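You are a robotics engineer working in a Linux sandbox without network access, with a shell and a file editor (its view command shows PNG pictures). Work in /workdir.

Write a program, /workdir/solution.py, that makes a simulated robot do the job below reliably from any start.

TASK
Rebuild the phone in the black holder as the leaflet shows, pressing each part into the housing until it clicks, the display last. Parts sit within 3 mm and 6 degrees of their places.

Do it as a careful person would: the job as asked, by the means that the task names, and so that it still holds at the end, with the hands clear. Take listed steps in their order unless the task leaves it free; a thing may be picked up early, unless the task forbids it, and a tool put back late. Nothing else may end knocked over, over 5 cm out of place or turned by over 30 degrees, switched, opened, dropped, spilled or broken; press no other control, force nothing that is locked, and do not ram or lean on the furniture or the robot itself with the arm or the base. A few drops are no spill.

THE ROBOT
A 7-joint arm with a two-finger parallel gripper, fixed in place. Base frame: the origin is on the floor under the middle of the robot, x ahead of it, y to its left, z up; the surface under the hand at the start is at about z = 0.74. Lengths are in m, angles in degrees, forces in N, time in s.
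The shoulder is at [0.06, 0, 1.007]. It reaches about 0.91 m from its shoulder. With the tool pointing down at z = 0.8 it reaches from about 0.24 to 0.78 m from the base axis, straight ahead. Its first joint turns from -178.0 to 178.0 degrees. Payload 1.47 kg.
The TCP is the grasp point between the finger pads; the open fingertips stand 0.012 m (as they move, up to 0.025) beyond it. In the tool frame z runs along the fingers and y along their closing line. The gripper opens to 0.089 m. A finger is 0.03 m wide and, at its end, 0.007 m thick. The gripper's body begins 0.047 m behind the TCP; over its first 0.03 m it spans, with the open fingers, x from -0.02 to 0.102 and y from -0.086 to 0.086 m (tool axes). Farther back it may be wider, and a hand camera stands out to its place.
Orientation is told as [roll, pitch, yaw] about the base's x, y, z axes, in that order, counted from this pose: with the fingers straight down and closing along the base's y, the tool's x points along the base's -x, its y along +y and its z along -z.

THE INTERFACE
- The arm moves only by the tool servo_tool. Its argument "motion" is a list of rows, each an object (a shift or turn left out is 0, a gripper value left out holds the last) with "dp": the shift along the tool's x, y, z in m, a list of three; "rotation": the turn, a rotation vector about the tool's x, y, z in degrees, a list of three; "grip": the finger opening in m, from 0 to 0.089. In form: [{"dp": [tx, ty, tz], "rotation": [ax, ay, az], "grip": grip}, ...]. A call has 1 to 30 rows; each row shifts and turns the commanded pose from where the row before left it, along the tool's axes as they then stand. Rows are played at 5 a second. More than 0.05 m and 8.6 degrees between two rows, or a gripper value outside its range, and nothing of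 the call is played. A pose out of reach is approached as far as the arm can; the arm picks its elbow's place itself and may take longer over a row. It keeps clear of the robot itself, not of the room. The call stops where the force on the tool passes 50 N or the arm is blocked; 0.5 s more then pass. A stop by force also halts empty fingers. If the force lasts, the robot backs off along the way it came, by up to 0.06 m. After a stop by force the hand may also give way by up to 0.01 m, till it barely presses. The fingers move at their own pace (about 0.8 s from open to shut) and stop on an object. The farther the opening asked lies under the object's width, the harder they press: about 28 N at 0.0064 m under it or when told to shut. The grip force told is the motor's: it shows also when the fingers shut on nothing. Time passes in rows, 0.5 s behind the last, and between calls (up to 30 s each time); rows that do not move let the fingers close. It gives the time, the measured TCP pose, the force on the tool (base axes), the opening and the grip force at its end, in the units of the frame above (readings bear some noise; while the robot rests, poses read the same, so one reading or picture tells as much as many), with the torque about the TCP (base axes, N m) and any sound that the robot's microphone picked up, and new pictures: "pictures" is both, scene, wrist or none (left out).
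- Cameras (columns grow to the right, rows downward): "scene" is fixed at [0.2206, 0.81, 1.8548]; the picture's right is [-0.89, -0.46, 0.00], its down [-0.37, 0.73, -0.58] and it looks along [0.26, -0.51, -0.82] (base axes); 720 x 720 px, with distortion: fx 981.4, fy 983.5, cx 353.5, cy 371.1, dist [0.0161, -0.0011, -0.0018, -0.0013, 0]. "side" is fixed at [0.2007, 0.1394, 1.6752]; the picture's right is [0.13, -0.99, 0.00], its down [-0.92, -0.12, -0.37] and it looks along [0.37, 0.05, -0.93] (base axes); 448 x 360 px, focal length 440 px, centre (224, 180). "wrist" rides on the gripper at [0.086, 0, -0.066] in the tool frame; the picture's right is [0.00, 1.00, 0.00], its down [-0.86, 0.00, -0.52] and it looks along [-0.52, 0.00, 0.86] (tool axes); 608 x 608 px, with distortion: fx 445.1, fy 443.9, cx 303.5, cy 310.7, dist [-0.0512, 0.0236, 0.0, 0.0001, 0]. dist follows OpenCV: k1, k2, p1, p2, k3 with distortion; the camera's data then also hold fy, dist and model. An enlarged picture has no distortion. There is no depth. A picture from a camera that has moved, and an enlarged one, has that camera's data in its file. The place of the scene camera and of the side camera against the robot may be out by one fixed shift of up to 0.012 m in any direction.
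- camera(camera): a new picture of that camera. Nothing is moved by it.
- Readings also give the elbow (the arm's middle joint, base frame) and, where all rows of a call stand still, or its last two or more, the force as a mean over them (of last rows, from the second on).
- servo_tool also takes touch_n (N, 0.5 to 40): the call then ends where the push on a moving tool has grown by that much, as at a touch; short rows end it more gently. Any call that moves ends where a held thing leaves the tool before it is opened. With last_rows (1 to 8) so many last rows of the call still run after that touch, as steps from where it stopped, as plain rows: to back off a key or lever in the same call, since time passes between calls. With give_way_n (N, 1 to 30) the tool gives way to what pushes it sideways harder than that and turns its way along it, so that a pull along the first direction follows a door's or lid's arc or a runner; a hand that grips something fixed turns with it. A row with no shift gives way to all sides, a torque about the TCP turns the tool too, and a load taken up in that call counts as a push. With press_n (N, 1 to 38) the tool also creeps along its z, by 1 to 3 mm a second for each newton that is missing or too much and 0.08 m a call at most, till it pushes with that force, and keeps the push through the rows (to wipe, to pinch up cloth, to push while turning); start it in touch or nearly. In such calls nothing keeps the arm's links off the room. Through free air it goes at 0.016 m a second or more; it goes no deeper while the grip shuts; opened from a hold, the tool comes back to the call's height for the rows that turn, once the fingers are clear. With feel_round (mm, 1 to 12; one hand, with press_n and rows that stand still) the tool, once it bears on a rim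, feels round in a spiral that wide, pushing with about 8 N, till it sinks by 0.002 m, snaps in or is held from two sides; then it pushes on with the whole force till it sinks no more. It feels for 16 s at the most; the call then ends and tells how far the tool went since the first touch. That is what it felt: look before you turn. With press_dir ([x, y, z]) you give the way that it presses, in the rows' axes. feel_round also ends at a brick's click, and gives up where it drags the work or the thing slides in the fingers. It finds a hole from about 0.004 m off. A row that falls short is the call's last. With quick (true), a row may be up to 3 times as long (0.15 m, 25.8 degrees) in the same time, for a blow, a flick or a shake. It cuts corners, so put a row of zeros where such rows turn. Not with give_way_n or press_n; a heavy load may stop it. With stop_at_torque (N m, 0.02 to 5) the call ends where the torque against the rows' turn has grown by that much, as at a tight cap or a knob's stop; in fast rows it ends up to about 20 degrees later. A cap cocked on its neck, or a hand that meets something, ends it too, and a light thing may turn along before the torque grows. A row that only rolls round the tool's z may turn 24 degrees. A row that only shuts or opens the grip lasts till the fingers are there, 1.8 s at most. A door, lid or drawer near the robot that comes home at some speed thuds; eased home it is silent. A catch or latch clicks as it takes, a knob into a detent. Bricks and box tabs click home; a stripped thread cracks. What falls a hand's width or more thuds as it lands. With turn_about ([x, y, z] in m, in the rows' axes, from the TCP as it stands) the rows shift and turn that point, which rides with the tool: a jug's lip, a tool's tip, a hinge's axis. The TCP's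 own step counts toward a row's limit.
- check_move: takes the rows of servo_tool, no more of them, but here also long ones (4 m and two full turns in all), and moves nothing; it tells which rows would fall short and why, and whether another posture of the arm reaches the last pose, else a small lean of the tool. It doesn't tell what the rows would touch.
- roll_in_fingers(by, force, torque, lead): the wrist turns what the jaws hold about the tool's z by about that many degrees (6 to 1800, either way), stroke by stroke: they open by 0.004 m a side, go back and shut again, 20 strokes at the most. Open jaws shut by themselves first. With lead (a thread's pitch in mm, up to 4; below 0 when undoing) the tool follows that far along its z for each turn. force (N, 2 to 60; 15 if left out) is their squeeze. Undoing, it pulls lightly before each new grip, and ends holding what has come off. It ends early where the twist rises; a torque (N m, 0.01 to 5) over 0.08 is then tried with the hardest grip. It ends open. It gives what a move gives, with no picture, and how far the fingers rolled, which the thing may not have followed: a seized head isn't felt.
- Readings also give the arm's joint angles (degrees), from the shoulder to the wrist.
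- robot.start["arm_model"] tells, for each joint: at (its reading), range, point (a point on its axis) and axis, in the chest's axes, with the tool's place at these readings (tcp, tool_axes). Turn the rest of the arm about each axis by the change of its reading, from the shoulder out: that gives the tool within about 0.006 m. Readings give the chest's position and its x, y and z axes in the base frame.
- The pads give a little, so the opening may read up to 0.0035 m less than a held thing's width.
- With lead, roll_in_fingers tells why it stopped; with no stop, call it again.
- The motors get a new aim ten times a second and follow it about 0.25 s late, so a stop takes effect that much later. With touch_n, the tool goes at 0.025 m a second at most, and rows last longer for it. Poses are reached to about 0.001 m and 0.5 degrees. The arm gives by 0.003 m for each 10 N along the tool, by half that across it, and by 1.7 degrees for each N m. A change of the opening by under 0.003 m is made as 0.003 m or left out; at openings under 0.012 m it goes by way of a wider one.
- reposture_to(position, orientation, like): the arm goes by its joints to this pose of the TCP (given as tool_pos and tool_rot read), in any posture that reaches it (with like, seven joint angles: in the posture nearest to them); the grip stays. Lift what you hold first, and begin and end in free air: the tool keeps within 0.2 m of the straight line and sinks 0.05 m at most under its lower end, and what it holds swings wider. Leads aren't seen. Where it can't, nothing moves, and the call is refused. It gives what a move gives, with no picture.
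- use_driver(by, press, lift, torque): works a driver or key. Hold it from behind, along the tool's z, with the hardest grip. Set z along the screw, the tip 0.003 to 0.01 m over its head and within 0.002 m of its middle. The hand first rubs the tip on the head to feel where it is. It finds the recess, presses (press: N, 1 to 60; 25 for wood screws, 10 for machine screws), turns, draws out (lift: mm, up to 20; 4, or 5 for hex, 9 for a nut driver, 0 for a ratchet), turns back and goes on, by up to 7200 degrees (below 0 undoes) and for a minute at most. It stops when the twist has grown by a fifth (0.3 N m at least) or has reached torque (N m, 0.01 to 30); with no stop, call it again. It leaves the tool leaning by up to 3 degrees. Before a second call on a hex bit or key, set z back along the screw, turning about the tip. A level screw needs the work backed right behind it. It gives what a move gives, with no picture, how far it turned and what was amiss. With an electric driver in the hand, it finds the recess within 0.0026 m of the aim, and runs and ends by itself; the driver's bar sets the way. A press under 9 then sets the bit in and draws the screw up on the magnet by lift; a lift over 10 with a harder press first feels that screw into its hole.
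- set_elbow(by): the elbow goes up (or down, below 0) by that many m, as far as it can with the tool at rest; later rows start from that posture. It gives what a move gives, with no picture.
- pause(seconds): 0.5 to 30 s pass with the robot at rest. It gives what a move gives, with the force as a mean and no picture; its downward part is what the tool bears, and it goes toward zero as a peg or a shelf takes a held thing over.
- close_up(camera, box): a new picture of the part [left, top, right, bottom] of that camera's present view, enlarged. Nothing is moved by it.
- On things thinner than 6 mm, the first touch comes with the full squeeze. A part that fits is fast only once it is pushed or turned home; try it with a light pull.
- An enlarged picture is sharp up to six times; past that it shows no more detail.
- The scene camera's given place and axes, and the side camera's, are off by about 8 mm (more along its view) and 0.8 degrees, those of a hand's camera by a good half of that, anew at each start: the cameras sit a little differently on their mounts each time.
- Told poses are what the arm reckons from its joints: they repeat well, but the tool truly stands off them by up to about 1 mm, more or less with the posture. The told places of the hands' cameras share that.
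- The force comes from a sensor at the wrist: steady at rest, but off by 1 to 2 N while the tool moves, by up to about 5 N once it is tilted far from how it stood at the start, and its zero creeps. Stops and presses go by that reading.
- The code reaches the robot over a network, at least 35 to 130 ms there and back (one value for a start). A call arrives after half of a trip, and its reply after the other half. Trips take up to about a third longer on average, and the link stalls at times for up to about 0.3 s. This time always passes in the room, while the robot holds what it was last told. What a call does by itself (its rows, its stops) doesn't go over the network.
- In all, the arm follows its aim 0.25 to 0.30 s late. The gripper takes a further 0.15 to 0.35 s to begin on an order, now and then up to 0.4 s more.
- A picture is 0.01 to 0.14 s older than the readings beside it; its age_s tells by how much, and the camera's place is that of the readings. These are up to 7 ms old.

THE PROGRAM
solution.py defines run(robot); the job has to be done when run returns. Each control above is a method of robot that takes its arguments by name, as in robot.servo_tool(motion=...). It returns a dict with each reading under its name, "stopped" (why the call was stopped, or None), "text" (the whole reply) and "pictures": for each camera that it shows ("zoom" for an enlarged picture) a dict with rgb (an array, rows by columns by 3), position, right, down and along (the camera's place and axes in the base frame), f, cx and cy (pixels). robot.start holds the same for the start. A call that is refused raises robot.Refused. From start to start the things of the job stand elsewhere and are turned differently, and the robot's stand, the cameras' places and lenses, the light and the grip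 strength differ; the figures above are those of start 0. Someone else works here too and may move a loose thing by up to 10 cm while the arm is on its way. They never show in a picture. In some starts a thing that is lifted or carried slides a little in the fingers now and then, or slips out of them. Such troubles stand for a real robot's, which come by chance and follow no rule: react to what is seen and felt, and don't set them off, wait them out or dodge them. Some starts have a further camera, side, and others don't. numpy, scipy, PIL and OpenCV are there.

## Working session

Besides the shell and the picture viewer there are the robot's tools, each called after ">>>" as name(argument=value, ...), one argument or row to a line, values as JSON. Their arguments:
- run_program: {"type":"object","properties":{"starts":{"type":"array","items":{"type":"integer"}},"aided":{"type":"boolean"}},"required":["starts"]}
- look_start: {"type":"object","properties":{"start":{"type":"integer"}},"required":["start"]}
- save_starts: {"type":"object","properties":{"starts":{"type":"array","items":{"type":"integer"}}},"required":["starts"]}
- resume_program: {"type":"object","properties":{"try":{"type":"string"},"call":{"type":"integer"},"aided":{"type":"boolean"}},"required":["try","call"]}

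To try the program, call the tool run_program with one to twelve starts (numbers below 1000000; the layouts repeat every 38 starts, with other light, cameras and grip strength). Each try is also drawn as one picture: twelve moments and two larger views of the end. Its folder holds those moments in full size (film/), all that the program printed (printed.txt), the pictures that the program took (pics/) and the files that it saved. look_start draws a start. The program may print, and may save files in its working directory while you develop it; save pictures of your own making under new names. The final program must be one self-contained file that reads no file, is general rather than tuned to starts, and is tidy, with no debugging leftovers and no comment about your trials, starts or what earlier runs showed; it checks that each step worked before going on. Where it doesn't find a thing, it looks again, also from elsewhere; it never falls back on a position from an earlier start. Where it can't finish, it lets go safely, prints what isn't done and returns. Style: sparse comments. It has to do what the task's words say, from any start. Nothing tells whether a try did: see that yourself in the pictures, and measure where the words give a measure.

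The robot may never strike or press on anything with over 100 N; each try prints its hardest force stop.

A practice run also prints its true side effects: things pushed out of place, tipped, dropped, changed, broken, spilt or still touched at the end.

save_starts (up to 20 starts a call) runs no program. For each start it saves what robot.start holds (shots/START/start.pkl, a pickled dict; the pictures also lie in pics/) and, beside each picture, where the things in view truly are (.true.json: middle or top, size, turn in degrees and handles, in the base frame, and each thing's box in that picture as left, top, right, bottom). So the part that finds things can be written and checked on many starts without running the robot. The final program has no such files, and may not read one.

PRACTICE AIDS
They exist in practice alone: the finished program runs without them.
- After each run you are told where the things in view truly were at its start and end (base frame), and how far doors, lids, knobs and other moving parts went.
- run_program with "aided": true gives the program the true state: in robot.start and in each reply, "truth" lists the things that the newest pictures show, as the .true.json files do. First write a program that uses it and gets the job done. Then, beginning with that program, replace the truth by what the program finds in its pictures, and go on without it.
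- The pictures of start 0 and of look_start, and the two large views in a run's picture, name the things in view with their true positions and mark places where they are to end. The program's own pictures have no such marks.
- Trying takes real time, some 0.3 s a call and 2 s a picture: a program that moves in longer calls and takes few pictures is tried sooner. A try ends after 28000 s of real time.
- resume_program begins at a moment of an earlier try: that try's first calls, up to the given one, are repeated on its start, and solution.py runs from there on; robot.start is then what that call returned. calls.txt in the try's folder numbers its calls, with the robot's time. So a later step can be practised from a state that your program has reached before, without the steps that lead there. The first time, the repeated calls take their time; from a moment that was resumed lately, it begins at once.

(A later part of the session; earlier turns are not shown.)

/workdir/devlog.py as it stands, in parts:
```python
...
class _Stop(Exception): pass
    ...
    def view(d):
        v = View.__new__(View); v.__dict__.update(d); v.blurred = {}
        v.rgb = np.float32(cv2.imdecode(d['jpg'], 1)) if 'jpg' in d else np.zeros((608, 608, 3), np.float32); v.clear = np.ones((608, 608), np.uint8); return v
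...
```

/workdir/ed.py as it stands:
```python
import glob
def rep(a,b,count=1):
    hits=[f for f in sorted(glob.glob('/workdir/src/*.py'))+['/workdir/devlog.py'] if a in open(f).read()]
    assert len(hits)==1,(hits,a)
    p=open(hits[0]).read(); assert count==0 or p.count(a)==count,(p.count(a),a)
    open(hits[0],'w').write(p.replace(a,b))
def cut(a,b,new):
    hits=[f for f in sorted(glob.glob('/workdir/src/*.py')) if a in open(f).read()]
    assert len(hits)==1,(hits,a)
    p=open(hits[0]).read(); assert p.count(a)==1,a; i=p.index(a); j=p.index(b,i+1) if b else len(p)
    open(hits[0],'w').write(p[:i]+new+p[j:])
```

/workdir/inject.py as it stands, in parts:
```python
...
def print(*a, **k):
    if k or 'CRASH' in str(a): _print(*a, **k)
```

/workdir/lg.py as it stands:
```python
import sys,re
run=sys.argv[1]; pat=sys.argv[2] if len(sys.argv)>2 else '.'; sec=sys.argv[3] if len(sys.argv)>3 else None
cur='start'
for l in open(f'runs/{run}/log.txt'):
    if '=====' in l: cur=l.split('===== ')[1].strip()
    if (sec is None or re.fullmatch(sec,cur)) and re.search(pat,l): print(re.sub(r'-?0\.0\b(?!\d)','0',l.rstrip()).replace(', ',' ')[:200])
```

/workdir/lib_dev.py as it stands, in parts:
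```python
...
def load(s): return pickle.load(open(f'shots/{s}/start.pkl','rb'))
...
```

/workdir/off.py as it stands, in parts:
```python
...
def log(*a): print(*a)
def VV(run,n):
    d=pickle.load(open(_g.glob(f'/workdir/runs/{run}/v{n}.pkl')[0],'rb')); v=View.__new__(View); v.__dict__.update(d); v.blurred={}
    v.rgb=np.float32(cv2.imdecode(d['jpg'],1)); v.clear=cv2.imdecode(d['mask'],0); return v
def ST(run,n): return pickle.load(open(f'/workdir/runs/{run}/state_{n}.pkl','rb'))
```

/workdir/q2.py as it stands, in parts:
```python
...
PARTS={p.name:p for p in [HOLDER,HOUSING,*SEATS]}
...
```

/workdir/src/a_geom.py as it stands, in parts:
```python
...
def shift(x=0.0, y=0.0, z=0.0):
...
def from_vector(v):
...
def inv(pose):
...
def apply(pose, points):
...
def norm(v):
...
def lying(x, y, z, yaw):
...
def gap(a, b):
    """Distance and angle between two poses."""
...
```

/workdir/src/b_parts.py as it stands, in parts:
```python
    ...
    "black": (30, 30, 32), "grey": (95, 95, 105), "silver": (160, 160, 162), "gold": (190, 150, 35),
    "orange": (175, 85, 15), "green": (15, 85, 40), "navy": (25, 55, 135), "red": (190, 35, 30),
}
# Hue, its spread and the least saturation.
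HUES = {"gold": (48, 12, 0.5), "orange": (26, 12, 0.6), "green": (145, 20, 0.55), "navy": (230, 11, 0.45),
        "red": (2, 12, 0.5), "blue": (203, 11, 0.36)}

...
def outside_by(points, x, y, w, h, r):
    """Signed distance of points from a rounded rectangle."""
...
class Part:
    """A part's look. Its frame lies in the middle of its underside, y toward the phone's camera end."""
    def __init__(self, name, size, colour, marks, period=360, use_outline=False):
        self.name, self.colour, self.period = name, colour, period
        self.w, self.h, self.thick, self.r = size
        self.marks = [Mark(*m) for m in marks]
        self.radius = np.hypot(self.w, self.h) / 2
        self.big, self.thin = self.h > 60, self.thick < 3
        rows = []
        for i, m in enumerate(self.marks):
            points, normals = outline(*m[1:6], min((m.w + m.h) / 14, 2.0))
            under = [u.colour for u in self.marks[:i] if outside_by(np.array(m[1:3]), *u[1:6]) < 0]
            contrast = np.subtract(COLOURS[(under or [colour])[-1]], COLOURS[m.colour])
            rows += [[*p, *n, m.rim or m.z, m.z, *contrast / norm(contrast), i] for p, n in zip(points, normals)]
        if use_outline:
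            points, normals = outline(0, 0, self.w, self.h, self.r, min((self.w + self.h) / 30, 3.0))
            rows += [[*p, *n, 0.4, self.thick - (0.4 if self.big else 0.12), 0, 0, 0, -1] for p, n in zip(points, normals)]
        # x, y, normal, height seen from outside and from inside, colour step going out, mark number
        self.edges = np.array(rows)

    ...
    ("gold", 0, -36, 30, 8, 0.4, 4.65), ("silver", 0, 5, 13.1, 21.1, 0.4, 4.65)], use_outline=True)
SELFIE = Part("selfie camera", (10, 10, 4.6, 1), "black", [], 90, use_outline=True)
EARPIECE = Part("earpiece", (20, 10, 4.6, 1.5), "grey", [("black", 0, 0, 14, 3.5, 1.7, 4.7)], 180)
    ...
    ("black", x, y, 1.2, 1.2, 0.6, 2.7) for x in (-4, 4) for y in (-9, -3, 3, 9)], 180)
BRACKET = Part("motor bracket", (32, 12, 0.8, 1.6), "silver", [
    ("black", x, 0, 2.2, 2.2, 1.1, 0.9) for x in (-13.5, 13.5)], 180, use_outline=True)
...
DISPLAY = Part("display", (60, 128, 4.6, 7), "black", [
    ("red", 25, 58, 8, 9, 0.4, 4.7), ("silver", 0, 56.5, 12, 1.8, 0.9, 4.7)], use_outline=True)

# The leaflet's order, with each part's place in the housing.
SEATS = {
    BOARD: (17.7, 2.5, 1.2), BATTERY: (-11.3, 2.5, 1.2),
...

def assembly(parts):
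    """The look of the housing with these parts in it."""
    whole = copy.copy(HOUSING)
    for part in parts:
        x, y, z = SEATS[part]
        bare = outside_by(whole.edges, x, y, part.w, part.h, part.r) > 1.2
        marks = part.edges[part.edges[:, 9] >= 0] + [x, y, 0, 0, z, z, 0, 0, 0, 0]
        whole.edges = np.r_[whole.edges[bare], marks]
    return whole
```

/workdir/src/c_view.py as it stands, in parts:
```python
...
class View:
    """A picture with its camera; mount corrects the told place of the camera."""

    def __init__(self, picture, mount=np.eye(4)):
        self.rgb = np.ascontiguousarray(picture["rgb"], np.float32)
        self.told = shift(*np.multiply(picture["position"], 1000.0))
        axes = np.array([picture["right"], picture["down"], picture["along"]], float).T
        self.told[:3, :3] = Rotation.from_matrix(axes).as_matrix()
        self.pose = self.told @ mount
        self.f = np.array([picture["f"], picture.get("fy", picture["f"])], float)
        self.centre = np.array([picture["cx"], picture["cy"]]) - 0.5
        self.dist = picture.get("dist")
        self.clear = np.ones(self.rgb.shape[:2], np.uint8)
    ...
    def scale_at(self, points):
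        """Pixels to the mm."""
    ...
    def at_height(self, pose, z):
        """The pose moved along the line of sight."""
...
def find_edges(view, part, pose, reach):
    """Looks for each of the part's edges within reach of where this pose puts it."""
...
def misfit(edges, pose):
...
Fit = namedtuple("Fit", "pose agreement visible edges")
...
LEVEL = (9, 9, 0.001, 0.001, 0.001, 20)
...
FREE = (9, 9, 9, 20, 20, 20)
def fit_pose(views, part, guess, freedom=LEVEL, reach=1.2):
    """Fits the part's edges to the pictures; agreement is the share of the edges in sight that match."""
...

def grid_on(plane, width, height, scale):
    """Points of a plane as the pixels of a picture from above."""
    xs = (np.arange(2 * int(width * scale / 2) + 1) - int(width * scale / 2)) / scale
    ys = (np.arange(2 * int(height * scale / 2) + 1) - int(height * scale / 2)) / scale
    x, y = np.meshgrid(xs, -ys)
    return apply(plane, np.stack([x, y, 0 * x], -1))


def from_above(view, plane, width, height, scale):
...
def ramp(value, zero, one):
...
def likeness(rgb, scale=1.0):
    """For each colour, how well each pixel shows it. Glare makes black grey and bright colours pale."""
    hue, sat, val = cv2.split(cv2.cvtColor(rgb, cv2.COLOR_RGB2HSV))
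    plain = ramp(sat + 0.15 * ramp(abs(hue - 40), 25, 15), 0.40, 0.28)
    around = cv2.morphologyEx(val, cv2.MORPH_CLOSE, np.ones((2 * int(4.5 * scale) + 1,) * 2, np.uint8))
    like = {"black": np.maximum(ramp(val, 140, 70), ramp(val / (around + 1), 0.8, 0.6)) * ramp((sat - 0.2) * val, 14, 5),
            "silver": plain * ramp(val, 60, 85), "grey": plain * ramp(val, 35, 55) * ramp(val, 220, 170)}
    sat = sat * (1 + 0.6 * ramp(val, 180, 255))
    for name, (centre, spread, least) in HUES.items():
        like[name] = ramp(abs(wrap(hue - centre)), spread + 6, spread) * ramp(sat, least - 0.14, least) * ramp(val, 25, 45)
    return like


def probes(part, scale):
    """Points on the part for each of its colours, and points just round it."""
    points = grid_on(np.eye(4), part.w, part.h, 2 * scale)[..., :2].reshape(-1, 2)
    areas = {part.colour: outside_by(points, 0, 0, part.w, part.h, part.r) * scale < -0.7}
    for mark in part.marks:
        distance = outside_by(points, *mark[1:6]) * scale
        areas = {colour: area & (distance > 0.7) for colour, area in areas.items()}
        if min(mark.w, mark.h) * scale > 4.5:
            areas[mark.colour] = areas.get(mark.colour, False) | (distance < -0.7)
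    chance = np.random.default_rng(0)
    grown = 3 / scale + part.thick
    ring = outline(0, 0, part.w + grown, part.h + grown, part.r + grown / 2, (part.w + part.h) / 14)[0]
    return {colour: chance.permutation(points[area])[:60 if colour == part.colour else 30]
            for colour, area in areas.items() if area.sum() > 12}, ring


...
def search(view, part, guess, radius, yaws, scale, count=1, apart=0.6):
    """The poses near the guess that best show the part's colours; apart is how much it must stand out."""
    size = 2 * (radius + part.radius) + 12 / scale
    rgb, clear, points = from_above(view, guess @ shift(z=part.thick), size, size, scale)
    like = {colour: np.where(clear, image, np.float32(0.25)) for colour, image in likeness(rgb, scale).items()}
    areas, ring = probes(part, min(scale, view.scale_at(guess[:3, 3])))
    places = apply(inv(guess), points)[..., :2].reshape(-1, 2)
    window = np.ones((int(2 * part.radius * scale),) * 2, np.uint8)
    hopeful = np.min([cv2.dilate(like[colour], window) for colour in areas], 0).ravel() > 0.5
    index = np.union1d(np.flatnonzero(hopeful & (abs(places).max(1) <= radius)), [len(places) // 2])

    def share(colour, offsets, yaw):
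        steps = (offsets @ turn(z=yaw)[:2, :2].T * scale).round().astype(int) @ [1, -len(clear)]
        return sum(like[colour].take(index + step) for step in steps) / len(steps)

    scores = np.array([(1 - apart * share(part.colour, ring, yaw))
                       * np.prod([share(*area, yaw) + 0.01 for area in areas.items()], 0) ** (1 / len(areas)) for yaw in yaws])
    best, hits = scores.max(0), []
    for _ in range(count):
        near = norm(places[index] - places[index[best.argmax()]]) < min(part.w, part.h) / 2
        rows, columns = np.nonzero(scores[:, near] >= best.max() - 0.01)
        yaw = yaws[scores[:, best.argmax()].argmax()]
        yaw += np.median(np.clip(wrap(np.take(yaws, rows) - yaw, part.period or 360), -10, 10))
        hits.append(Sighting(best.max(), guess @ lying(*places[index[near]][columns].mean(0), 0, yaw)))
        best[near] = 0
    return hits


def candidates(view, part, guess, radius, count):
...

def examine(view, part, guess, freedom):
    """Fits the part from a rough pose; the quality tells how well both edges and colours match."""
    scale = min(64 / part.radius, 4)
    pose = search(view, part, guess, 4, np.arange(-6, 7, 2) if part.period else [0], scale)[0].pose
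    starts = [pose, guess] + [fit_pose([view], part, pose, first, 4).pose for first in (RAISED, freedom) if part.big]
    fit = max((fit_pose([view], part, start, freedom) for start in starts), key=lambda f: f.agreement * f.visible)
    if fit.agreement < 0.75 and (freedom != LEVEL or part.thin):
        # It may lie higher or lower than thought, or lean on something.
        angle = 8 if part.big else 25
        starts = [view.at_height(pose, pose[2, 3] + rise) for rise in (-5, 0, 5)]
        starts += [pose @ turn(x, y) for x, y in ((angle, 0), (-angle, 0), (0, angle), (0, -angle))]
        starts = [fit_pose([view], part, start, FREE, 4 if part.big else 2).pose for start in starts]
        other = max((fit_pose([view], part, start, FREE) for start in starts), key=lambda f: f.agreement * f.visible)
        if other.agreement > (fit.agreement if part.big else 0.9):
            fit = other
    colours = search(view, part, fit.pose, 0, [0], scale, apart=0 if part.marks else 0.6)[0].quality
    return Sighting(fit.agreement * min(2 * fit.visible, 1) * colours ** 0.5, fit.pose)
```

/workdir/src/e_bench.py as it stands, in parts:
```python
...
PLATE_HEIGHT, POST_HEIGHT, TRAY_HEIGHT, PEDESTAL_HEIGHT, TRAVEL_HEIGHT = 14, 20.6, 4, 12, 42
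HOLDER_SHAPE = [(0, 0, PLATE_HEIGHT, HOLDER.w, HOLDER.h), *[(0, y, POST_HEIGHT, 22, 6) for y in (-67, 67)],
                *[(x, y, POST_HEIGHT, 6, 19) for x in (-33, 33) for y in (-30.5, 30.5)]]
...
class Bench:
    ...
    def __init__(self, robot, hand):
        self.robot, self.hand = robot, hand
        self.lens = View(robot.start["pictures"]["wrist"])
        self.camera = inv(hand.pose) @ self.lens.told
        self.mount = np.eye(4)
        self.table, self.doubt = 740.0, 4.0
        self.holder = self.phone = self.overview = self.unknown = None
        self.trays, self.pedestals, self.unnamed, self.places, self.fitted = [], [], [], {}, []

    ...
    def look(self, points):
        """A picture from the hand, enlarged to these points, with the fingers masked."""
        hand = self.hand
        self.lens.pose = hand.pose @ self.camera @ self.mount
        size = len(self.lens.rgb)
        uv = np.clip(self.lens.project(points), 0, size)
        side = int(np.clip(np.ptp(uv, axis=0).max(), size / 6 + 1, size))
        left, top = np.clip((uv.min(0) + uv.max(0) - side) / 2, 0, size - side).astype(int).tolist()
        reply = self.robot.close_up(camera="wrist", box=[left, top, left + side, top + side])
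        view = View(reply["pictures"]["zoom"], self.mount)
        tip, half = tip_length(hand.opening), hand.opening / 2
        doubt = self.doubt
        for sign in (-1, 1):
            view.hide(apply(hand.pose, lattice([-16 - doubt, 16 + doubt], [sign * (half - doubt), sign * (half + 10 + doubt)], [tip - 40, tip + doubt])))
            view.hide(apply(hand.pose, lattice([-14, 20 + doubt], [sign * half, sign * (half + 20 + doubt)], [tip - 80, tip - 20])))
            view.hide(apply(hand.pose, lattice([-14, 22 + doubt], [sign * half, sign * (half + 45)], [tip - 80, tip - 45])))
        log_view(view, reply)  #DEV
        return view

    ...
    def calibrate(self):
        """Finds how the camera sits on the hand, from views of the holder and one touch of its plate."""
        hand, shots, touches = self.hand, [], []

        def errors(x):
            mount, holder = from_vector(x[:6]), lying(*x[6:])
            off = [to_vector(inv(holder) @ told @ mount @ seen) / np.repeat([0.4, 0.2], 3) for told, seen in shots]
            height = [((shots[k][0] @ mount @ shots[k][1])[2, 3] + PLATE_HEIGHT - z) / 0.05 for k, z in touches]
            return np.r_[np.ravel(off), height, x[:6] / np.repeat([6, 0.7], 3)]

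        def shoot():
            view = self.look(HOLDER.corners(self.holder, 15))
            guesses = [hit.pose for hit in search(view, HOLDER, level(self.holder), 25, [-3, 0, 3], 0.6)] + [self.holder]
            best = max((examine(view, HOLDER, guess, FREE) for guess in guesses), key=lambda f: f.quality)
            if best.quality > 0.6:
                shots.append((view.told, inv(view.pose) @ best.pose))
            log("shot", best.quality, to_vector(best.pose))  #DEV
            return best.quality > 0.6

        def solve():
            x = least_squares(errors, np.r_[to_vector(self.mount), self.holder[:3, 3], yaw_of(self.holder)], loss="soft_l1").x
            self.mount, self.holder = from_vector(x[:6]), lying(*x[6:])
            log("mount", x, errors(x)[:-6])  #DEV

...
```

View /workdir/m.png

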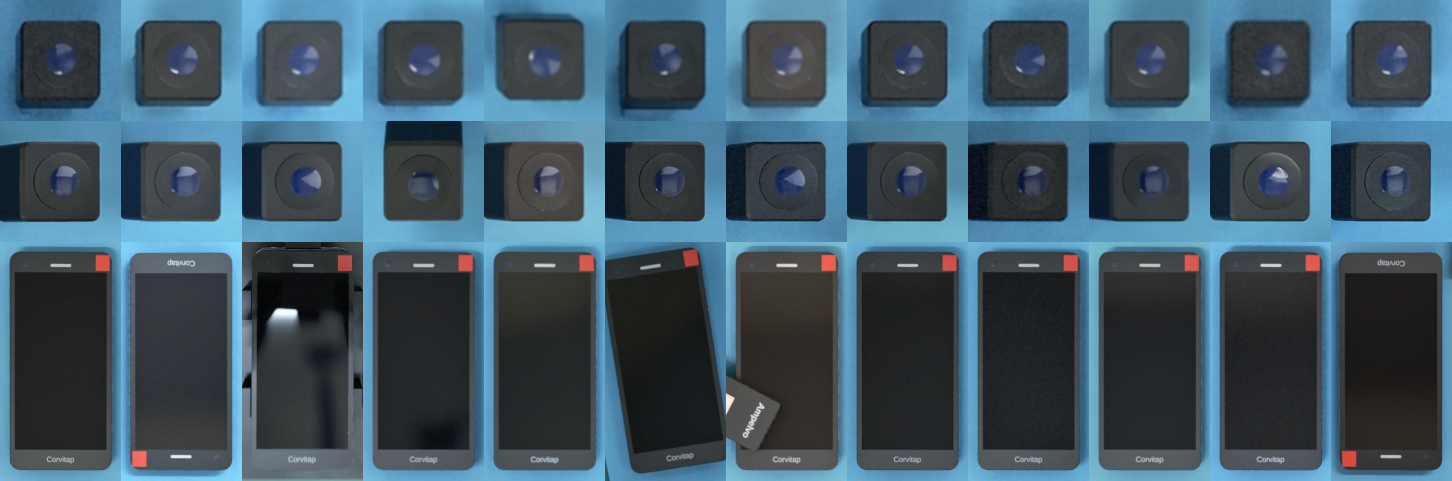

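```bash
cd /workdir && rm -rf src_v2 && cp -r src src_v2 && python - <<'E'
from ed import *
rep('''"red": (190, 35, 30),
}''','''"red": (190, 35, 30),
    "lens": (35, 45, 95),
}''')
rep('''"blue": (203, 11, 0.36)}''','''"blue": (203, 11, 0.36), "lens": (230, 14, 0.36)}''')
rep('''"black", [], 90, use_outline=True)''','''"black", [("lens", 0, 0, 3.8, 3.8, 1.9, 4.9)], 90, use_outline=True)''')
rep('''    ("red", 25, 58, 8, 9, 0.4, 4.7), ("silver", 0, 56.5, 12, 1.8, 0.9, 4.7)], use_outline=True)''','''    ("black", 0, 0, 54, 104, 0.4, 4.65), ("red", 25, 58, 8, 9, 0.4, 4.7),
    ("silver", 0, 56.5, 12, 1.8, 0.9, 4.7)], use_outline=True)''')
rep("COLOURS[m.colour])\n","COLOURS[m.colour]) + 1\n")
rep('''mount corrects the told place of the camera."""

    def __init__(self, picture, mount=np.eye(4)):
        self.rgb = np.ascontiguousarray(picture["rgb"], np.float32)''','''mount corrects the told place of the camera and gain its colour cast."""

    def __init__(self, picture, mount=np.eye(4), gain=1.0):
        self.rgb = np.ascontiguousarray(np.minimum(picture["rgb"] * gain, 255), np.float32)''')
rep("self.mount = np.eye(4)\n","self.mount, self.gain = np.eye(4), np.ones(3)\n")
rep('''["zoom"], self.mount)''','''["zoom"], self.mount, self.gain)''')
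rep('''                shots.append((view.told, inv(view.pose) @ best.pose))
''','''                shots.append((view.told, inv(view.pose) @ best.pose))
                rgb, clear, _ = from_above(view, best.pose @ shift(z=PLATE_HEIGHT), 90, 130, 0.5)
                casts.append((np.median(rgb[clear], 0) + 1) / self.gain / PLATE_TINT)
''')
rep("hand, shots, touches = self.hand, [], []","hand, shots, casts, touches = self.hand, [], [], []")
rep('''            log("mount"''','''            self.gain = np.mean(casts) / np.mean(casts, 0)
            log("gain", self.gain)  #DEV
            log("mount"''')
rep('''HOLDER_SHAPE = [''','''PLATE_TINT = (0.9, 1.0, 1.1)
HOLDER_SHAPE = [''')
rep('"""Finds how the camera sits on the hand, from views','"""Finds how the camera sits on the hand and its colour cast, from views')
p=open('off.py').read()
p=p.replace("v.clear=cv2.imdecode(d['mask'],0); return v","v.clear=cv2.imdecode(d['mask'],0)\n    if wb and int(run[:3])<28: v.rgb=np.float32(np.minimum(v.rgb*GAIN(run),255))\n    return v").replace("def VV(run,n):","def VV(run,n,wb=True):")
p+='''import functools,re
@functools.cache
def GAIN(run):
    H=ST(run,'survey')['holder']; cs=[]
    for l in [l for l in open(f'/workdir/runs/{run}/log.txt') if '] shot' in l]:
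        rgb,clear,_=from_above(VV(run,re.search(r' p(\\d+)',l)[1],False),H@shift(z=14),90,130,0.5); cs.append((np.median(rgb[clear],0)+1)/PLATE_TINT)
    return np.mean(cs)/np.mean(cs,0)
'''
open('off.py','w').write(p)
E
python - <<'E'
from q2 import *
C=pickle.load(open('cases.pkl','rb')); prof=[]
for run,n,s,name,q in [c for c in C if c[3]=='display' and c[2] in('far',) and c[4]>.6]:
    v=VV(run,n); a=examine(v,DISPLAY,ST(run,'survey')['places']['display'],FREE); e=find_edges(v,DISPLAY,a.pose,1.2); r=misfit(e,a.pose); E=DISPLAY.edges[e.index]
    prof.append([a.quality]+[np.median(r[(E[:,9]==k)&(E[:,2:4]@n>.99)]) for k in (0,-1) for n in ([1,0],[-1,0],[0,1],[0,-1])])
print(np.nanmedian(prof,0), np.nanstd(prof,0))
E
python q2.py far,first,second,hand
```

```text
[ 0.9  -0.01  0.03 -0.22  0.02  0.06 -0.   -0.28 -0.09] [0.04 0.02 0.02 0.14 0.02 0.05 0.02 0.18 0.04]
holder       |far q0.84/0.91 d1.2/3.3 t1
housing      |far q0.97/1.00 d1.2/3.6 t1|first q0.92/0.94 d0.5/0.8 t1|second q0.82/0.89 d0.2/0.5 t0|hand q0.79/0.83 d0.4/0.8 t1
main board   |far q0.15/0.95 d0.9/3.9 t13|first q0.60/0.78 d0.5/1.3 t3|second q0.69/0.82 d0.3/3.2 t0|hand q0.61/0.77 d0.5/1.2 t1
battery      |far q0.09/0.95 d2.6/14.5 t20|first q0.54/0.95 d0.6/3.6 t5|second q0.81/0.95 d0.2/0.5 t1|hand q0.76/0.96 d0.5/1.6 t1
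selfie camer |far q0.97/0.98 d0.9/1.4 t1|first q0.37/0.83 d0.7/1.3 t0|second q0.23/0.43 d0.2/0.5 t0|hand q0.10/0.15 d0.7/2.0 t0
earpiece     |far q1.00/1.00 d0.2/0.7 t0|first q0.73/1.00 d0.6/1.5 t0|second q0.41/0.92 d0.2/0.4 t0|hand q0.35/0.51 d0.4/1.0 t0
main camera  |far q1.00/1.00 d0.3/0.8 t0|first q0.98/1.00 d0.6/1.4 t0|second q0.99/1.00 d0.2/0.5 t0|hand q0.63/0.93 d0.6/1.4 t0
vibration mo |far q0.98/0.99 d0.3/1.1 t0|first q0.75/1.00 d0.9/1.6 t0|second q1.00/1.00 d0.2/0.3 t0|hand q0.43/0.89 d0.5/1.3 t0
charging mod |far q0.90/1.00 d0.3/0.8 t0|first q0.89/0.98 d0.9/2.1 t0|second q0.76/0.96 d0.3/0.4 t0|hand q0.63/0.88 d0.5/1.4 t0
loudspeaker  |far q0.99/1.00 d0.5/0.9 t0|first q0.66/1.00 d1.2/2.9 t0|second q0.77/0.93 d0.2/0.5 t0|hand q0.68/0.92 d0.4/1.2 t0
display link |far q0.32/1.00 d0.3/0.6 t0|first q0.92/1.00 d0.5/1.7 t0|second q0.50/0.90 d0.2/0.3 t0|hand q0.48/0.56 d0.9/2.3 t0
shield can   |far q0.13/1.00 d0.3/4.1 t0|first q0.87/1.00 d0.7/1.9 t0|second q1.00/1.00 d0.2/0.5 t0|hand q0.74/0.95 d0.8/2.1 t7
motor bracke |far q0.46/1.00 d0.2/3.0 t0|first q0.83/0.94 d0.6/2.0 t0|second q0.82/0.91 d0.3/0.4 t0|hand q0.75/0.87 d0.8/3.4 t8
link cover   |far q1.00/1.00 d0.3/0.7 t0|first q0.78/0.98 d0.6/1.4 t0|second q0.79/0.90 d0.2/0.3 t0|hand q0.50/0.93 d1.0/2.0 t9
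display      |far q0.02/0.07 d2.3/6.7 t18|first q0.62/0.83 d0.6/3.9 t6|second q0.75/0.84 d0.2/1.2 t5|hand q0.73/0.82 d0.6/1.0 t4
```

```bash
cd /workdir && python - <<'E'
from q2 import *
C=pickle.load(open('cases.pkl','rb')); ims=[]
for st in ('first','second','hand'):
  R=[]
  for run,n,s,name,q in [c for c in C if c[3]=='selfie camera' and c[2]==st]:
    v=VV(run,n); _,_,guess,radius,freedom=pickle.load(open(f'runs/{run}/c{n}.pkl','rb')); a=examine(v,SELFIE,guess,freedom)
    c=np.median(from_above(v,a.pose@shift(z=4.9),2.4,2.4,8)[0],(0,1)); e=find_edges(v,SELFIE,a.pose,.35)
    R.append((a.quality,np.uint8(255*(from_above(v,a.pose@shift(z=4.6),15,15,8)[0]/255)**.7),c))
  R.sort(key=lambda r:r[0]); R=R[:6]+R[-12::2]; ims.append(np.hstack([r[1] for r in R])); print([r[2].astype(int).tolist() for r in R])
cv2.imwrite('m.png',np.vstack(ims)[...,::-1])
E
```

```text
[[26, 30, 40], [42, 50, 82], [28, 33, 49], [35, 40, 54], [35, 40, 56], [30, 37, 60], [30, 37, 60], [53, 62, 84], [30, 37, 63], [44, 54, 84], [28, 36, 63], [24, 35, 74]]
[[21, 24, 28], [26, 29, 33], [22, 25, 29], [17, 19, 26], [16, 19, 27], [20, 24, 32], [17, 19, 26], [20, 24, 32], [16, 18, 26], [33, 37, 44], [27, 32, 43], [10, 15, 35]]
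[[3, 4, 4], [3, 3, 4], [3, 3, 4], [3, 4, 4], [2, 2, 2], [5, 6, 6], [2, 2, 2], [4, 5, 5], [3, 4, 4], [1, 2, 3], [2, 2, 2], [2, 3, 6]]
```

View /workdir/m.png

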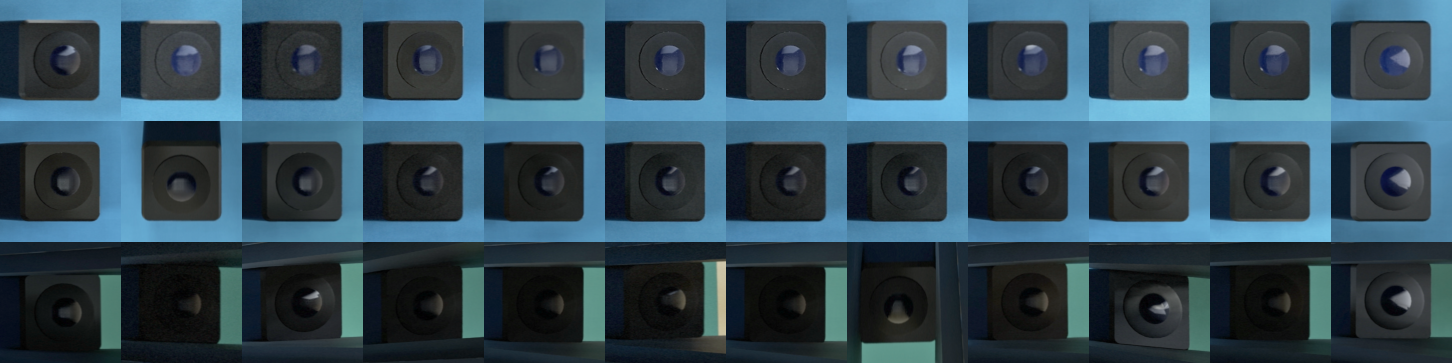

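```bash
cd /workdir && python lg.py 027_start5 'plan|touch|depth|TROUB|sight' 'motor bracket' | sed 's/motor bracket//' | sed -n '8,40p' | cut -c1-110; python q5.py 027_start5 238 240 241 243
```

```text
[1541 c1058 p237] TROUBLE the  slipped out
[1544 c1060 p237] plan  [72.4 [270 0 60 1 10]] [278.61 -516.95 743.89 0 0 119.81]
[1552 c1064 p238] sight  [[0.04 [-0.4 -2.72 0.2 0 0 0.71]] [0.93 [-9.49 -10.87 -0.16 0 0 -8.28]] [0.93 [-9.49 
[1557 c1066 p238] touch 0.57
[1558 c1067 p238] plan  [57.43 [180 0 60 1 10]] [292.63 -519.82 744.3 0 0 111.53]
[1569 c1074 p239] sight  [[0.97 [-0.2 0.79 0 0 0 0.03]]]
[1573 c1076 p239] depth 0.66 0.19 [-0.8 0.2 1.1]
[1576 c1078 p239] TROUBLE the  slipped out
[1579 c1080 p239] plan  [96.82 [180 0 -24 1 10]] [291.68 -519.85 743.89 0 0 111.66]
[1587 c1085 p240] sight  [[0.83 [-0.26 0.17 -0.45 0 0 -2.58]]]
[1592 c1087 p240] touch 0.71
[1592 c1088 p240] plan  [89.39 [180 0 -24 1 10]] [291.94 -521.0 744.14 0 0 109.08]
[1595 c1091 p241] sight  [[0.63 [-0.08 0.3 0 0 0 -0.04]]]
[1599 c1093 p241] depth 0.75 -0.84 [-0.3 0.3 0.8]
[1599 c1093 p241] TROUBLE something is in the fingers' way at the 
[1601 c1095 p241] plan  [108.71 [180 0 48 1 10]] [291.68 -521.17 744.14 0 0 109.04]
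[1607 c1099 p242] sight  [[0.96 [0.46 0.33 -0.67 0 0 0.01]]]
[1612 c1101 p242] touch 0.59
[1613 c1102 p242] plan  [110.99 [180 0 48 1 10]] [291.21 -520.84 744.06 0 0 109.05]
[1616 c1105 p243] sight  [[0.95 [-0.08 0.22 0 0 0 -0.12]]]
[1619 c1107 p243] depth 0.88 0.03 [-0.6 0.3 0.8]
[1622 c1109 p243] TROUBLE the  slipped out
[1624 c1111 p243] plan  [138.59 [180 0 0 1 10]] [290.93 -519.84 743.89 0 0 109.03]
[1631 c1116 p244] sight  [[0.84 [0.27 1.36 -1.93 0 0 -1.39]]]
[1636 c1118 p244] touch 2.0
[1636 c1119 p244] plan  [136.83 [180 0 0 1 10]] [290.01 -521.4 743.95 0 0 107.64]
[1639 c1122 p245] sight  [[0.93 [2.26 -0.01 -2.85 0.08 -1.94 0.02]]]
[1642 c1124 p245] depth -3.59 -5.49 [-0.3 0.3 1.3]
[1642 c1124 p245] TROUBLE something is in the fingers' way at the 
[1645 c1126 p245] plan  [216.86 [0 0 0 1 10]] [289.34 -519.24 741.1 1.88 -1.25 107.65]
[1653 c1130 p246] sight  [[0.48 [-3.62 0.45 0.55 0 0 -0.01]] [0.77 [-4.37 0.44 0.83 -0.08 1.94 -0.08]] [0.76 [
[1658 c1132 p246] touch 2.07
[1659 c1133 p246] plan  [146.85 [0 0 0 1 10]] [289.79 -522.01 743.85 0 0 107.58]
027_start5 238 motor bracket 0.93 [ -9.49 -10.88  -0.18   0.     0.    -8.28]
027_start5 240 motor bracket 0.87 [-0.27  0.16 -0.44 -0.   -0.   -2.54]
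027_start5 241 motor bracket 0.65 [-0.08  0.3   0.   -0.    0.   -0.04]
027_start5 243 motor bracket 0.95 [-0.08  0.22  0.   -0.   -0.   -0.12]
```

View /workdir/m.png

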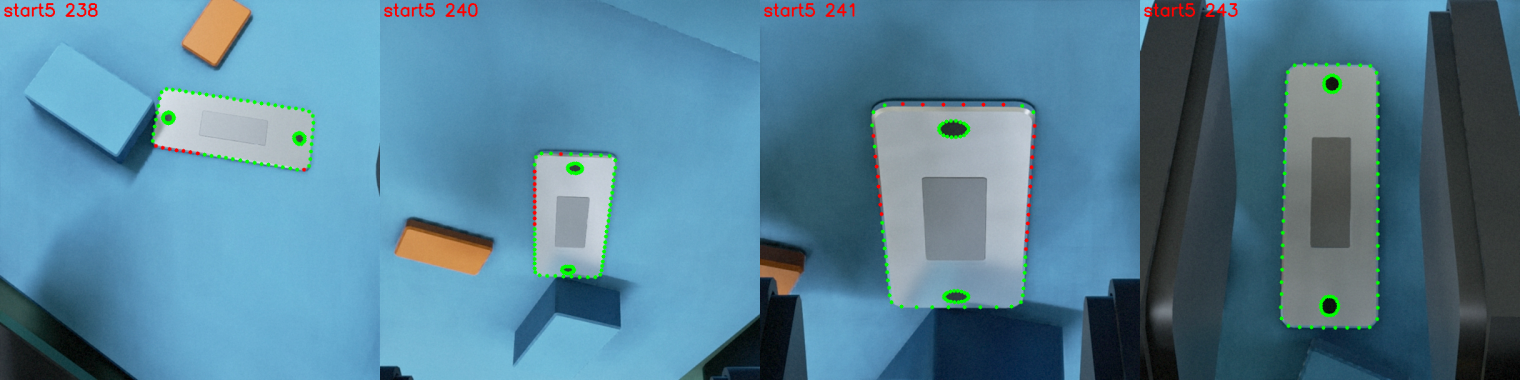

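```bash
cd /workdir && cat > mo.py <<'E'
import sys,re
run=sys.argv[1]; R=[tuple(map(int,a.split('-'))) for a in sys.argv[2:]]
for m in open(f'runs/{run}/moves.txt'):
    k=int(re.search(r' c(\d+)',m)[1])
    if any(a<=k<=b for a,b in R): print(re.sub(r'stopped in row \d+: ','',re.sub(r'\s+',' ',m))[:140])
E
python mo.py 027_start5 1076-1078 1107-1109;  python lg.py 027_start5 'plan|touch|depth|TROUB' 'motor bracket' | sed 's/motor bracket//' | tail -21 | cut -c1-100; python lg.py 027_start4 'plan|touch|depth|TROUB' 'motor bracket|link cover' | cut -c1-110
```

```text
[1572.6 c1076] [ 287. -507.7 769.2] tip 744.47 tw -3 F [-0.8 0.2 1.1] g 22.1 0.0 [ -9 43 -51 131 176 38 -141] the force on the tool changed 
[1575.0 c1077] [ 287.3 -508.2 770. ] tip 745.27 tw -3 F [-0.56 0.45 1.64] g 7.9 0.1 [ -10 43 -51 131 175 37 -140] the held thing left the to
[1576.2 c1078] [ 287. -507.8 792.3] tip 767.55 tw -3 F [-0.5 0.3 0.4] g 7.9 0.1 [ -8 39 -54 132 173 35 -141] 
[1619.0 c1107] [ 288.6 -513.4 771.1] tip 743.91 tw -5 F [-0.6 0.3 0.8] g 22.1 0.0 [-71 37 11 137 16 -43 -11] the force on the tool changed b
[1620.6 c1108] [ 288.9 -513.4 771.6] tip 744.78 tw -5 F [-0.42 0.16 0.96] g 4.3 0.5 [-71 37 11 137 17 -43 -11] the held thing left the tool;
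[1621.8 c1109] [ 288.8 -512.3 793. ] tip 765.97 tw -5 F [-0.6 0.1 0.4] g 7.9 0.2 [-70 32 11 138 18 -40 -12] 
[1658 c1132 p246] touch 2.07
[1659 c1133 p246] plan  [146.85 [0 0 0 1 10]] [289.79 -522.01 743.85 0 0 107.58]
[1665 c1138 p247] depth -1.03 -2.93 [-0.5 0.1 1.2]
[1665 c1138 p247] TROUBLE something is in the fingers' way at the 
[1668 c1140 p247] plan  [162.84 [180 0 60 1 10]] [289.86 -521.63 743.85 0 0 107.58]
[1683 c1147 p248] touch 0.91
[1684 c1148 p248] plan  [160.34 [180 0 60 1 10]] [289.82 -521.62 743.94 0 0 107.66]
[1690 c1153 p249] depth 0.9 0.43 [-1.0 0.4 1.1]
[1700 c1159 p250] TROUBLE the  slipped out
[1703 c1161 p250] plan  [83.86 [90 0 60 1 10]] [209.21 -510.12 759.79 0 0 172.78]
[1717 c1167 p251] touch 0.46
[1718 c1168 p251] plan  [82.36 [90 0 60 1 10]] [218.37 -508.8 759.44 0 0 165.16]
[1724 c1173 p252] depth 1.05 0.57 [-0.7 0 1.5]
[1727 c1175 p252] TROUBLE the  slipped out
[1730 c1177 p252] plan  [93.8 [270 0 6 1 10]] [218.19 -508.91 759.79 0 0 165.31]
[1741 c1181 p253] plan  [69.3 [0 0 -24 1 10]] [220.49 -509.75 759.82 26.05 3.45 161.67]
[1760 c1190 p254] depth 0.11 -0.96 [-0.7 0.3 1.3]
[1760 c1190 p254] TROUBLE something is in the fingers' way at the 
[1762 c1192 p254] plan  [151.98 [0 0 -30 1 10]] [222.19 -510.96 758.26 25.17 1.86 161.81]
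[1768 c1197 p255] plan  [153.95 [0 0 -30 1 10]] [222.16 -510.71 758.19 25.15 1.88 161.72]
[1770 c1200 p256] TROUBLE the  is no longer where it was
[1322 c977 p217] plan motor bracket [9.41 [0 0 0 1 10]] [482.1 448.3 750.47 0 0 -77.85]
[1336 c984 p218] touch -0.03
[1337 c985 p218] plan motor bracket [9.41 [0 0 0 1 10]] [482.51 448.82 753.25 0 0 -77.76]
[1349 c994 p219] depth 4.77 2.4 [0.35 0.02 -0.39]
[1360 c1002 p220] TROUBLE the motor bracket slipped out
[1362 c1004 p220] plan motor bracket [71.51 [270 0 60 1 10]] [526.67 349.24 744.64 0 0 170.92]
[1377 c1014 p223] plan motor bracket [232.53 [0 0 42 1 10]] [516.0 382.52 739.64 0 0 -18.47]
[1385 c1018 p224] plan motor bracket [13.19 [0 0 0 1 5]] [515.99 382.28 752.13 22.96 13.89 -19.52]
[1397 c1027 p225] depth 1.3 -0.39 [0 1.0 0.4]
[1418 c1038 p226] plan motor bracket [69.49 [180 0 60 1 10]] [409.12 229.02 740.64 0 0 -59.78]
[1435 c1046 p227] touch 0.73
[1436 c1047 p227] plan motor bracket [59.67 [180 0 60 1 10]] [410.01 225.65 740.98 0 0 -59.76]
[1442 c1052 p228] depth 0.64 0.17 [-1.0 -0.7 0.7]
[1472 c1076 p233] plan link cover [8.08 [180 0 0 1 10]] [498.93 390.47 750.55 0 0 -70.9]
[1484 c1083 p234] touch 0.09
[1484 c1084 p234] plan link cover [8.08 [180 0 0 1 10]] [498.79 391.08 753.3 0 0 -70.32]
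[1493 c1091 p235] depth 4.6 2.4 [-0.03 0.09 -0.3]
[1503 c1099 p236] TROUBLE the link cover slipped out
[1505 c1101 p236] plan link cover [71.85 [90 0 60 1 10]] [540.24 346.11 744.64 0 0 -74.8]
[1520 c1111 p239] plan link cover [161.52 [180 0 54 1 10]] [519.43 369.05 741.74 0 0 -67.14]
[1533 c1117 p240] touch 0.73
[1534 c1118 p240] plan link cover [86.17 [180 0 54 1 10]] [519.28 368.96 744.18 0 0 -66.97]
[1540 c1123 p241] depth 0.85 0.19 [-0.8 -0.4 0.8]
```

```bash
cd /workdir && python - <<'E'
from ed import *
# ---- parts
rep('''"black", [("lens", 0, 0, 3.8, 3.8, 1.9, 4.9)], 90, use_outline=True)''','''"black", [], 90, use_outline=True)''')
rep('''
# The leaflet's order''','''# The lens shows its colour only while the fingers don't shade it.
FROM_AFAR = {SELFIE: Part(SELFIE.name, (10, 10, 4.6, 1), "black", [("lens", 0, 0, 3.8, 3.8, 1.9, 4.9)], 90, use_outline=True)}

# The leaflet's order''')
rep('''def assembly(parts):''','''def wrong_faces(part):
    """The plain looks of a narrow part that lies upside down or stands on an edge."""
    sizes = [(part.w, part.h, part.thick, part.r)] * (part.w < 40)
    sizes += [(a, part.thick, b, 0.4) for a, b in {(part.w, part.h), (part.h, part.w)} if not (part.thin or part.big)]
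    return [Part(f"overturned {part}", size, part.colour, [], 180 * (size[3] < size[0] / 2), use_outline=True) for size in sizes]


def assembly(parts):''')
# ---- view
rep('''ramp(val, 25, 45)
    return like
''','''ramp(val, 25, 45)
    slope = np.hypot(*map(norm, np.gradient(cv2.GaussianBlur(rgb, (0, 0), 0.3 * scale), 1 / scale, axis=(0, 1))))
    like["smooth"] = np.float32(ramp(slope / (val + 25), 0.16, 0.08))
    like["edge"] = cv2.dilate(1 - like["smooth"], np.ones((2, 2), np.uint8))
    return like
''')
rep('''    chance = np.random.default_rng(0)
    grown''','''    if not part.marks:
        areas["smooth"] = outside_by(points, 0, 0, part.w, part.h, part.r) < -1.6
    if part.use_outline and not (part.big and part.marks):
        areas["edge"] = abs(outside_by(points, 0, 0, part.w, part.h, part.r)) * scale < 0.6
    chance = np.random.default_rng(0)
    grown''')
rep("self.name, self.colour, self.period = name, colour, period","self.name, self.colour, self.period, self.use_outline = name, colour, period, use_outline")
rep("apart=0 if part.marks else 0.6)","apart=0)")
E
cat > k1.py <<'E'
# rank of the true part among the candidates in the survey's tray views
from q2 import *
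import glob
def one(a):
    run,n=a; c=pickle.load(open(f'runs/{run}/c{n}.pkl','rb')); v=VV(run,n); P=ST(run,'survey')['places']; out=[]
    if run=='027_start1': P['selfie camera']=lying(-17,-653,752,0)
    for nm in c[1]:
        if nm in P and abs(apply(inv(c[2]),P[nm][:3,3])[:2]).max()<125:
            p=PARTS[nm]; H=candidates(v,FROM_AFAR.get(p,p),c[2],c[3],6); ok=[norm(h.pose[:2,3]-P[nm][:2,3])<4 for h in H]
            out.append((nm,ok.index(True) if any(ok) else 9,max([h.quality for h,o in zip(H,ok) if o]+[0]),max([h.quality for h,o in zip(H,ok) if not o]+[0]),run,n))
    return out
A=[]
for d in sorted(glob.glob('runs/02[2367]*')):
    for n in range(8,36):
        try: c=pickle.load(open(f'{d}/c{n}.pkl','rb'))
        except: continue
        if c[0]=='scan' and c[3]==165: A.append((d[5:],n))
R=sum(Pool(2).map(one,A),[])
for nm in PARTS:
    r=[x for x in R if x[0]==nm]
    if r: v=np.array([x[1:4] for x in r]); print(f'{nm:16}',len(r),'rank',v[:,0].max(),'true %.2f/%.2f false %.2f/%.2f'%(v[:,1].min(),np.median(v[:,1]),np.median(v[:,2]),v[:,2].max()),r[v[:,1].argmin()][4:])
E
time python k1.py
```

```text
selfie camera    25 rank 0.0 true 0.91/0.95 false 0.50/0.54 ('023_start22', 22)
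earpiece         25 rank 0.0 true 0.97/0.99 false 0.91/0.93 ('023_start25', 22)
main camera      25 rank 0.0 true 0.72/0.88 false 0.00/0.31 ('022_start33', 20)
vibration motor  25 rank 0.0 true 0.74/0.84 false 0.00/0.50 ('023_start35', 21)
charging module  25 rank 0.0 true 0.92/0.98 false 0.37/0.50 ('023_start21', 21)
loudspeaker      25 rank 0.0 true 0.90/0.95 false 0.52/0.68 ('022_start33', 20)
display link     24 rank 0.0 true 0.33/0.91 false 0.00/0.31 ('022_start7', 14)
shield can       25 rank 0.0 true 0.98/1.01 false 0.99/1.01 ('023_start20', 14)
motor bracket    25 rank 2.0 true 0.81/0.99 false 0.82/0.86 ('023_start26', 14)
link cover       23 rank 0.0 true 1.00/1.01 false 0.89/0.96 ('022_start7', 14)
real	0m55.126s
user	1m34.997s
sys	0m2.233s
```

```bash
cd /workdir && python - <<'E'
from ed import *
rep("self.name, self.colour, self.period, self.use_outline = name, colour, period, use_outline","self.name, self.colour, self.period = name, colour, period")
rep('''    if part.use_outline and not (part.big and part.marks):
        areas["edge"]''','''    if with_edge and not (part.big and part.marks):
        areas["edge"]''')
rep("def probes(part, scale):","def probes(part, scale, with_edge):")
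rep("view.scale_at(guess[:3, 3])))\n    places","view.scale_at(guess[:3, 3])), count > 1)\n    places")
E
python k1.py; python - <<'E'
from q2 import *
import glob
for nm,pt in (('display link',(6.5,0)),('main camera',(4,0)),('vibration motor',(4.6,0))):
  o=[]
  for run,n,s,name,q in [c for c in pickle.load(open('cases.pkl','rb')) if c[3]==nm and c[2]=='far' and c[4]>.5]:
    v=VV(run,n); p=PARTS[nm]; c=from_above(v,ST(run,'survey')['places'][nm]@shift(*pt,p.thick),1,1,4)[0].mean((0,1)); o.append(cv2.cvtColor(c[None,None],cv2.COLOR_RGB2HSV)[0,0])
  o=np.array(o); print(nm,o.min(0),np.median(o,0),o.max(0),o[o[:,1].argsort()[:2]].ravel())
E
```

```text
selfie camera    25 rank 0.0 true 0.91/0.95 false 0.50/0.54 ('023_start22', 22)
earpiece         25 rank 0.0 true 0.97/0.99 false 0.83/0.89 ('023_start35', 21)
main camera      25 rank 0.0 true 0.78/0.91 false 0.00/0.35 ('022_start33', 20)
vibration motor  25 rank 0.0 true 0.82/0.89 false 0.27/0.52 ('023_start35', 21)
charging module  25 rank 0.0 true 0.90/0.95 false 0.00/0.45 ('022_start33', 20)
loudspeaker      25 rank 0.0 true 0.94/0.97 false 0.50/0.68 ('022_start33', 20)
display link     24 rank 0.0 true 0.46/0.94 false 0.00/0.43 ('022_start7', 14)
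shield can       25 rank 0.0 true 0.97/1.01 false 0.98/1.00 ('023_start20', 14)
motor bracket    25 rank 2.0 true 0.81/0.99 false 0.82/0.86 ('023_start26', 14)
link cover       23 rank 0.0 true 1.00/1.01 false 0.89/0.96 ('022_start7', 14)
display link [ 25.19   0.55 161.22] [ 28.46   0.68 193.89] [ 32.53   0.76 230.35] [ 29.33   0.55 206.11  31.38   0.56 230.35]
main camera [ 26.89   0.86 118.84] [ 28.06   0.89 152.06] [ 29.7    0.93 184.93] [ 29.03   0.86 173.31  29.7    0.89 184.93]
vibration motor [ 45.61   0.63 138.23] [ 47.82   0.69 175.88] [ 54.01   0.73 223.67] [ 51.48   0.63 218.7   54.01   0.64 182.34]
```

```bash
cd /workdir && python - <<'E'
from ed import *
rep('"orange": (26, 12, 0.6)','"orange": (27, 11, 0.5)')
rep("count > 1)\n    places","apart > 0)\n    places")
rep('''    """Points on the part for each of its colours, and points just round it."""''','''    """Points on the part for each look that it should have there, and points just round it."""''')
cut('''    if fit.agreement < 0.75 and (freedom''','''    colours = search(''','''    if fit.agreement < 0.75 and (freedom != LEVEL or part.thin):
        other = fit_leaning(view, part, pose)
        if other.agreement > (fit.agreement if part.big else 0.9):
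            fit = other
''')
rep('''def examine(view''','''def fit_leaning(view, part, guess):
    """Fits a part that may lean on something, or lie higher or lower than guessed, from many first poses."""
    chance, best = np.random.default_rng(0), Fit(guess, 0, 0, None)
    spread = np.array([1, 1, 0, min(18, 600 / part.h), min(18, 600 / part.w), 2])
    for k in range(40 if part.big else 10):
        start = (best.pose if k % 2 else guess) @ from_vector(chance.normal(0, spread / (1 + k % 2)))
        start = view.at_height(start, start[2, 3] + chance.normal(0, 8 / (1 + k % 2)))
        fit = fit_pose([view], part, fit_pose([view], part, start, FREE, 3 if part.big else 2).pose, FREE)
        best = max(best, fit, key=support)
        if best.agreement > 0.9 or k > 9 and not 0.3 < best.agreement < 0.75:
            break
    return best


def examine(view''')
rep("key=lambda f: f.agreement * f.visible)","key=support)")
rep('''def grid_on(''','''def support(fit):
    return fit.agreement * fit.visible


def grid_on(''')
E
cat > k2.py <<'E'
# basin of examine: perturbed guesses
from q2 import *
import time
def one(a):
    i,(run,n,st,name,q)=a; v=VV(run,n); _,_,guess,radius,freedom=pickle.load(open(f'runs/{run}/c{n}.pkl','rb')); p=PARTS[name]
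    t=examine(v,p,guess,freedom); r=np.random.default_rng(i)
    g=t.pose@from_vector(r.uniform(-1,1,6)*[2,2,0,min(30,900/p.h),min(30,1100/p.w),4]); g=v.at_height(g,g[2,3]+r.uniform(-13,8))
    t0=time.time(); a=examine(v,p,g,freedom); d=gap(a.pose,t.pose)
    return name,st,a.quality>.5 and d[1]<4,a.quality>.5 and d[1]>=4,time.time()-t0
C=[c for c in pickle.load(open('cases.pkl','rb')) if c[2] in('far','first','laid') and c[4]>.7 and PARTS[c[3]].big==(sys.argv[1]=='big') and c[3]!='holder'][::int(sys.argv[2])]
R=Pool(2).map(one,list(enumerate(C)))
for nm in PARTS:
    o=''
    for st in('far','first','laid'):
        v=np.array([r[2:] for r in R if r[:2]==(nm,st)])
        if len(v): o+=f' | {st} ok {v[:,0].sum():.0f} wrong {v[:,1].sum():.0f} of {len(v)} {v[:,2].mean():.1f}s'
    if o: print(f'{nm:16}',o)
E
python k2.py big 1; python k2.py small 2; python q5.py 027_start2 36 37 022_start8 144
```

```text
housing           | far ok 21 wrong 0 of 21 0.2s | first ok 21 wrong 0 of 21 0.2s | laid ok 1 wrong 0 of 1 0.2s
main board        | far ok 19 wrong 0 of 19 0.1s | first ok 17 wrong 0 of 17 0.1s | laid ok 17 wrong 0 of 17 0.1s
battery           | far ok 16 wrong 3 of 19 0.1s | first ok 31 wrong 0 of 32 0.1s | laid ok 1 wrong 0 of 1 0.2s
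display           | far ok 14 wrong 0 of 17 0.1s | first ok 12 wrong 1 of 13 0.3s | laid ok 1 wrong 0 of 1 0.1s
selfie camera     | far ok 0 wrong 9 of 9 0.0s | first ok 8 wrong 2 of 11 0.0s
earpiece          | far ok 0 wrong 11 of 11 0.0s | first ok 3 wrong 2 of 6 0.0s | laid ok 0 wrong 3 of 8 0.0s
main camera       | far ok 1 wrong 12 of 13 0.0s | first ok 3 wrong 1 of 4 0.1s | laid ok 0 wrong 2 of 13 0.0s
vibration motor   | far ok 0 wrong 8 of 8 0.0s | first ok 3 wrong 0 of 4 0.0s | laid ok 0 wrong 0 of 12 0.0s
charging module   | far ok 1 wrong 9 of 10 0.0s | first ok 4 wrong 0 of 4 0.1s | laid ok 0 wrong 1 of 13 0.0s
loudspeaker       | far ok 7 wrong 5 of 12 0.0s | first ok 2 wrong 0 of 2 0.1s | laid ok 0 wrong 0 of 10 0.0s
display link      | far ok 0 wrong 8 of 8 0.0s | first ok 1 wrong 4 of 5 0.1s | laid ok 4 wrong 5 of 9 0.0s
shield can        | far ok 3 wrong 6 of 9 0.1s | first ok 3 wrong 0 of 4 0.1s | laid ok 6 wrong 0 of 9 0.1s
motor bracket     | far ok 1 wrong 13 of 14 0.0s | first ok 3 wrong 0 of 4 0.1s | laid ok 2 wrong 0 of 8 0.1s
link cover        | far ok 0 wrong 7 of 7 0.0s | first ok 2 wrong 0 of 4 0.1s | laid ok 1 wrong 0 of 9 0.1s
027_start2 36 housing 0.96 [-10.24   0.34   4.16  -0.14   7.66  -1.55]
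027_start2 37 housing 0.93 [-9.81  1.1   4.23 -0.13  7.7  -1.5 ]
022_start8 144 display 0.21 [  0.84  15.14  22.9   10.12 -19.83  -5.23]
```

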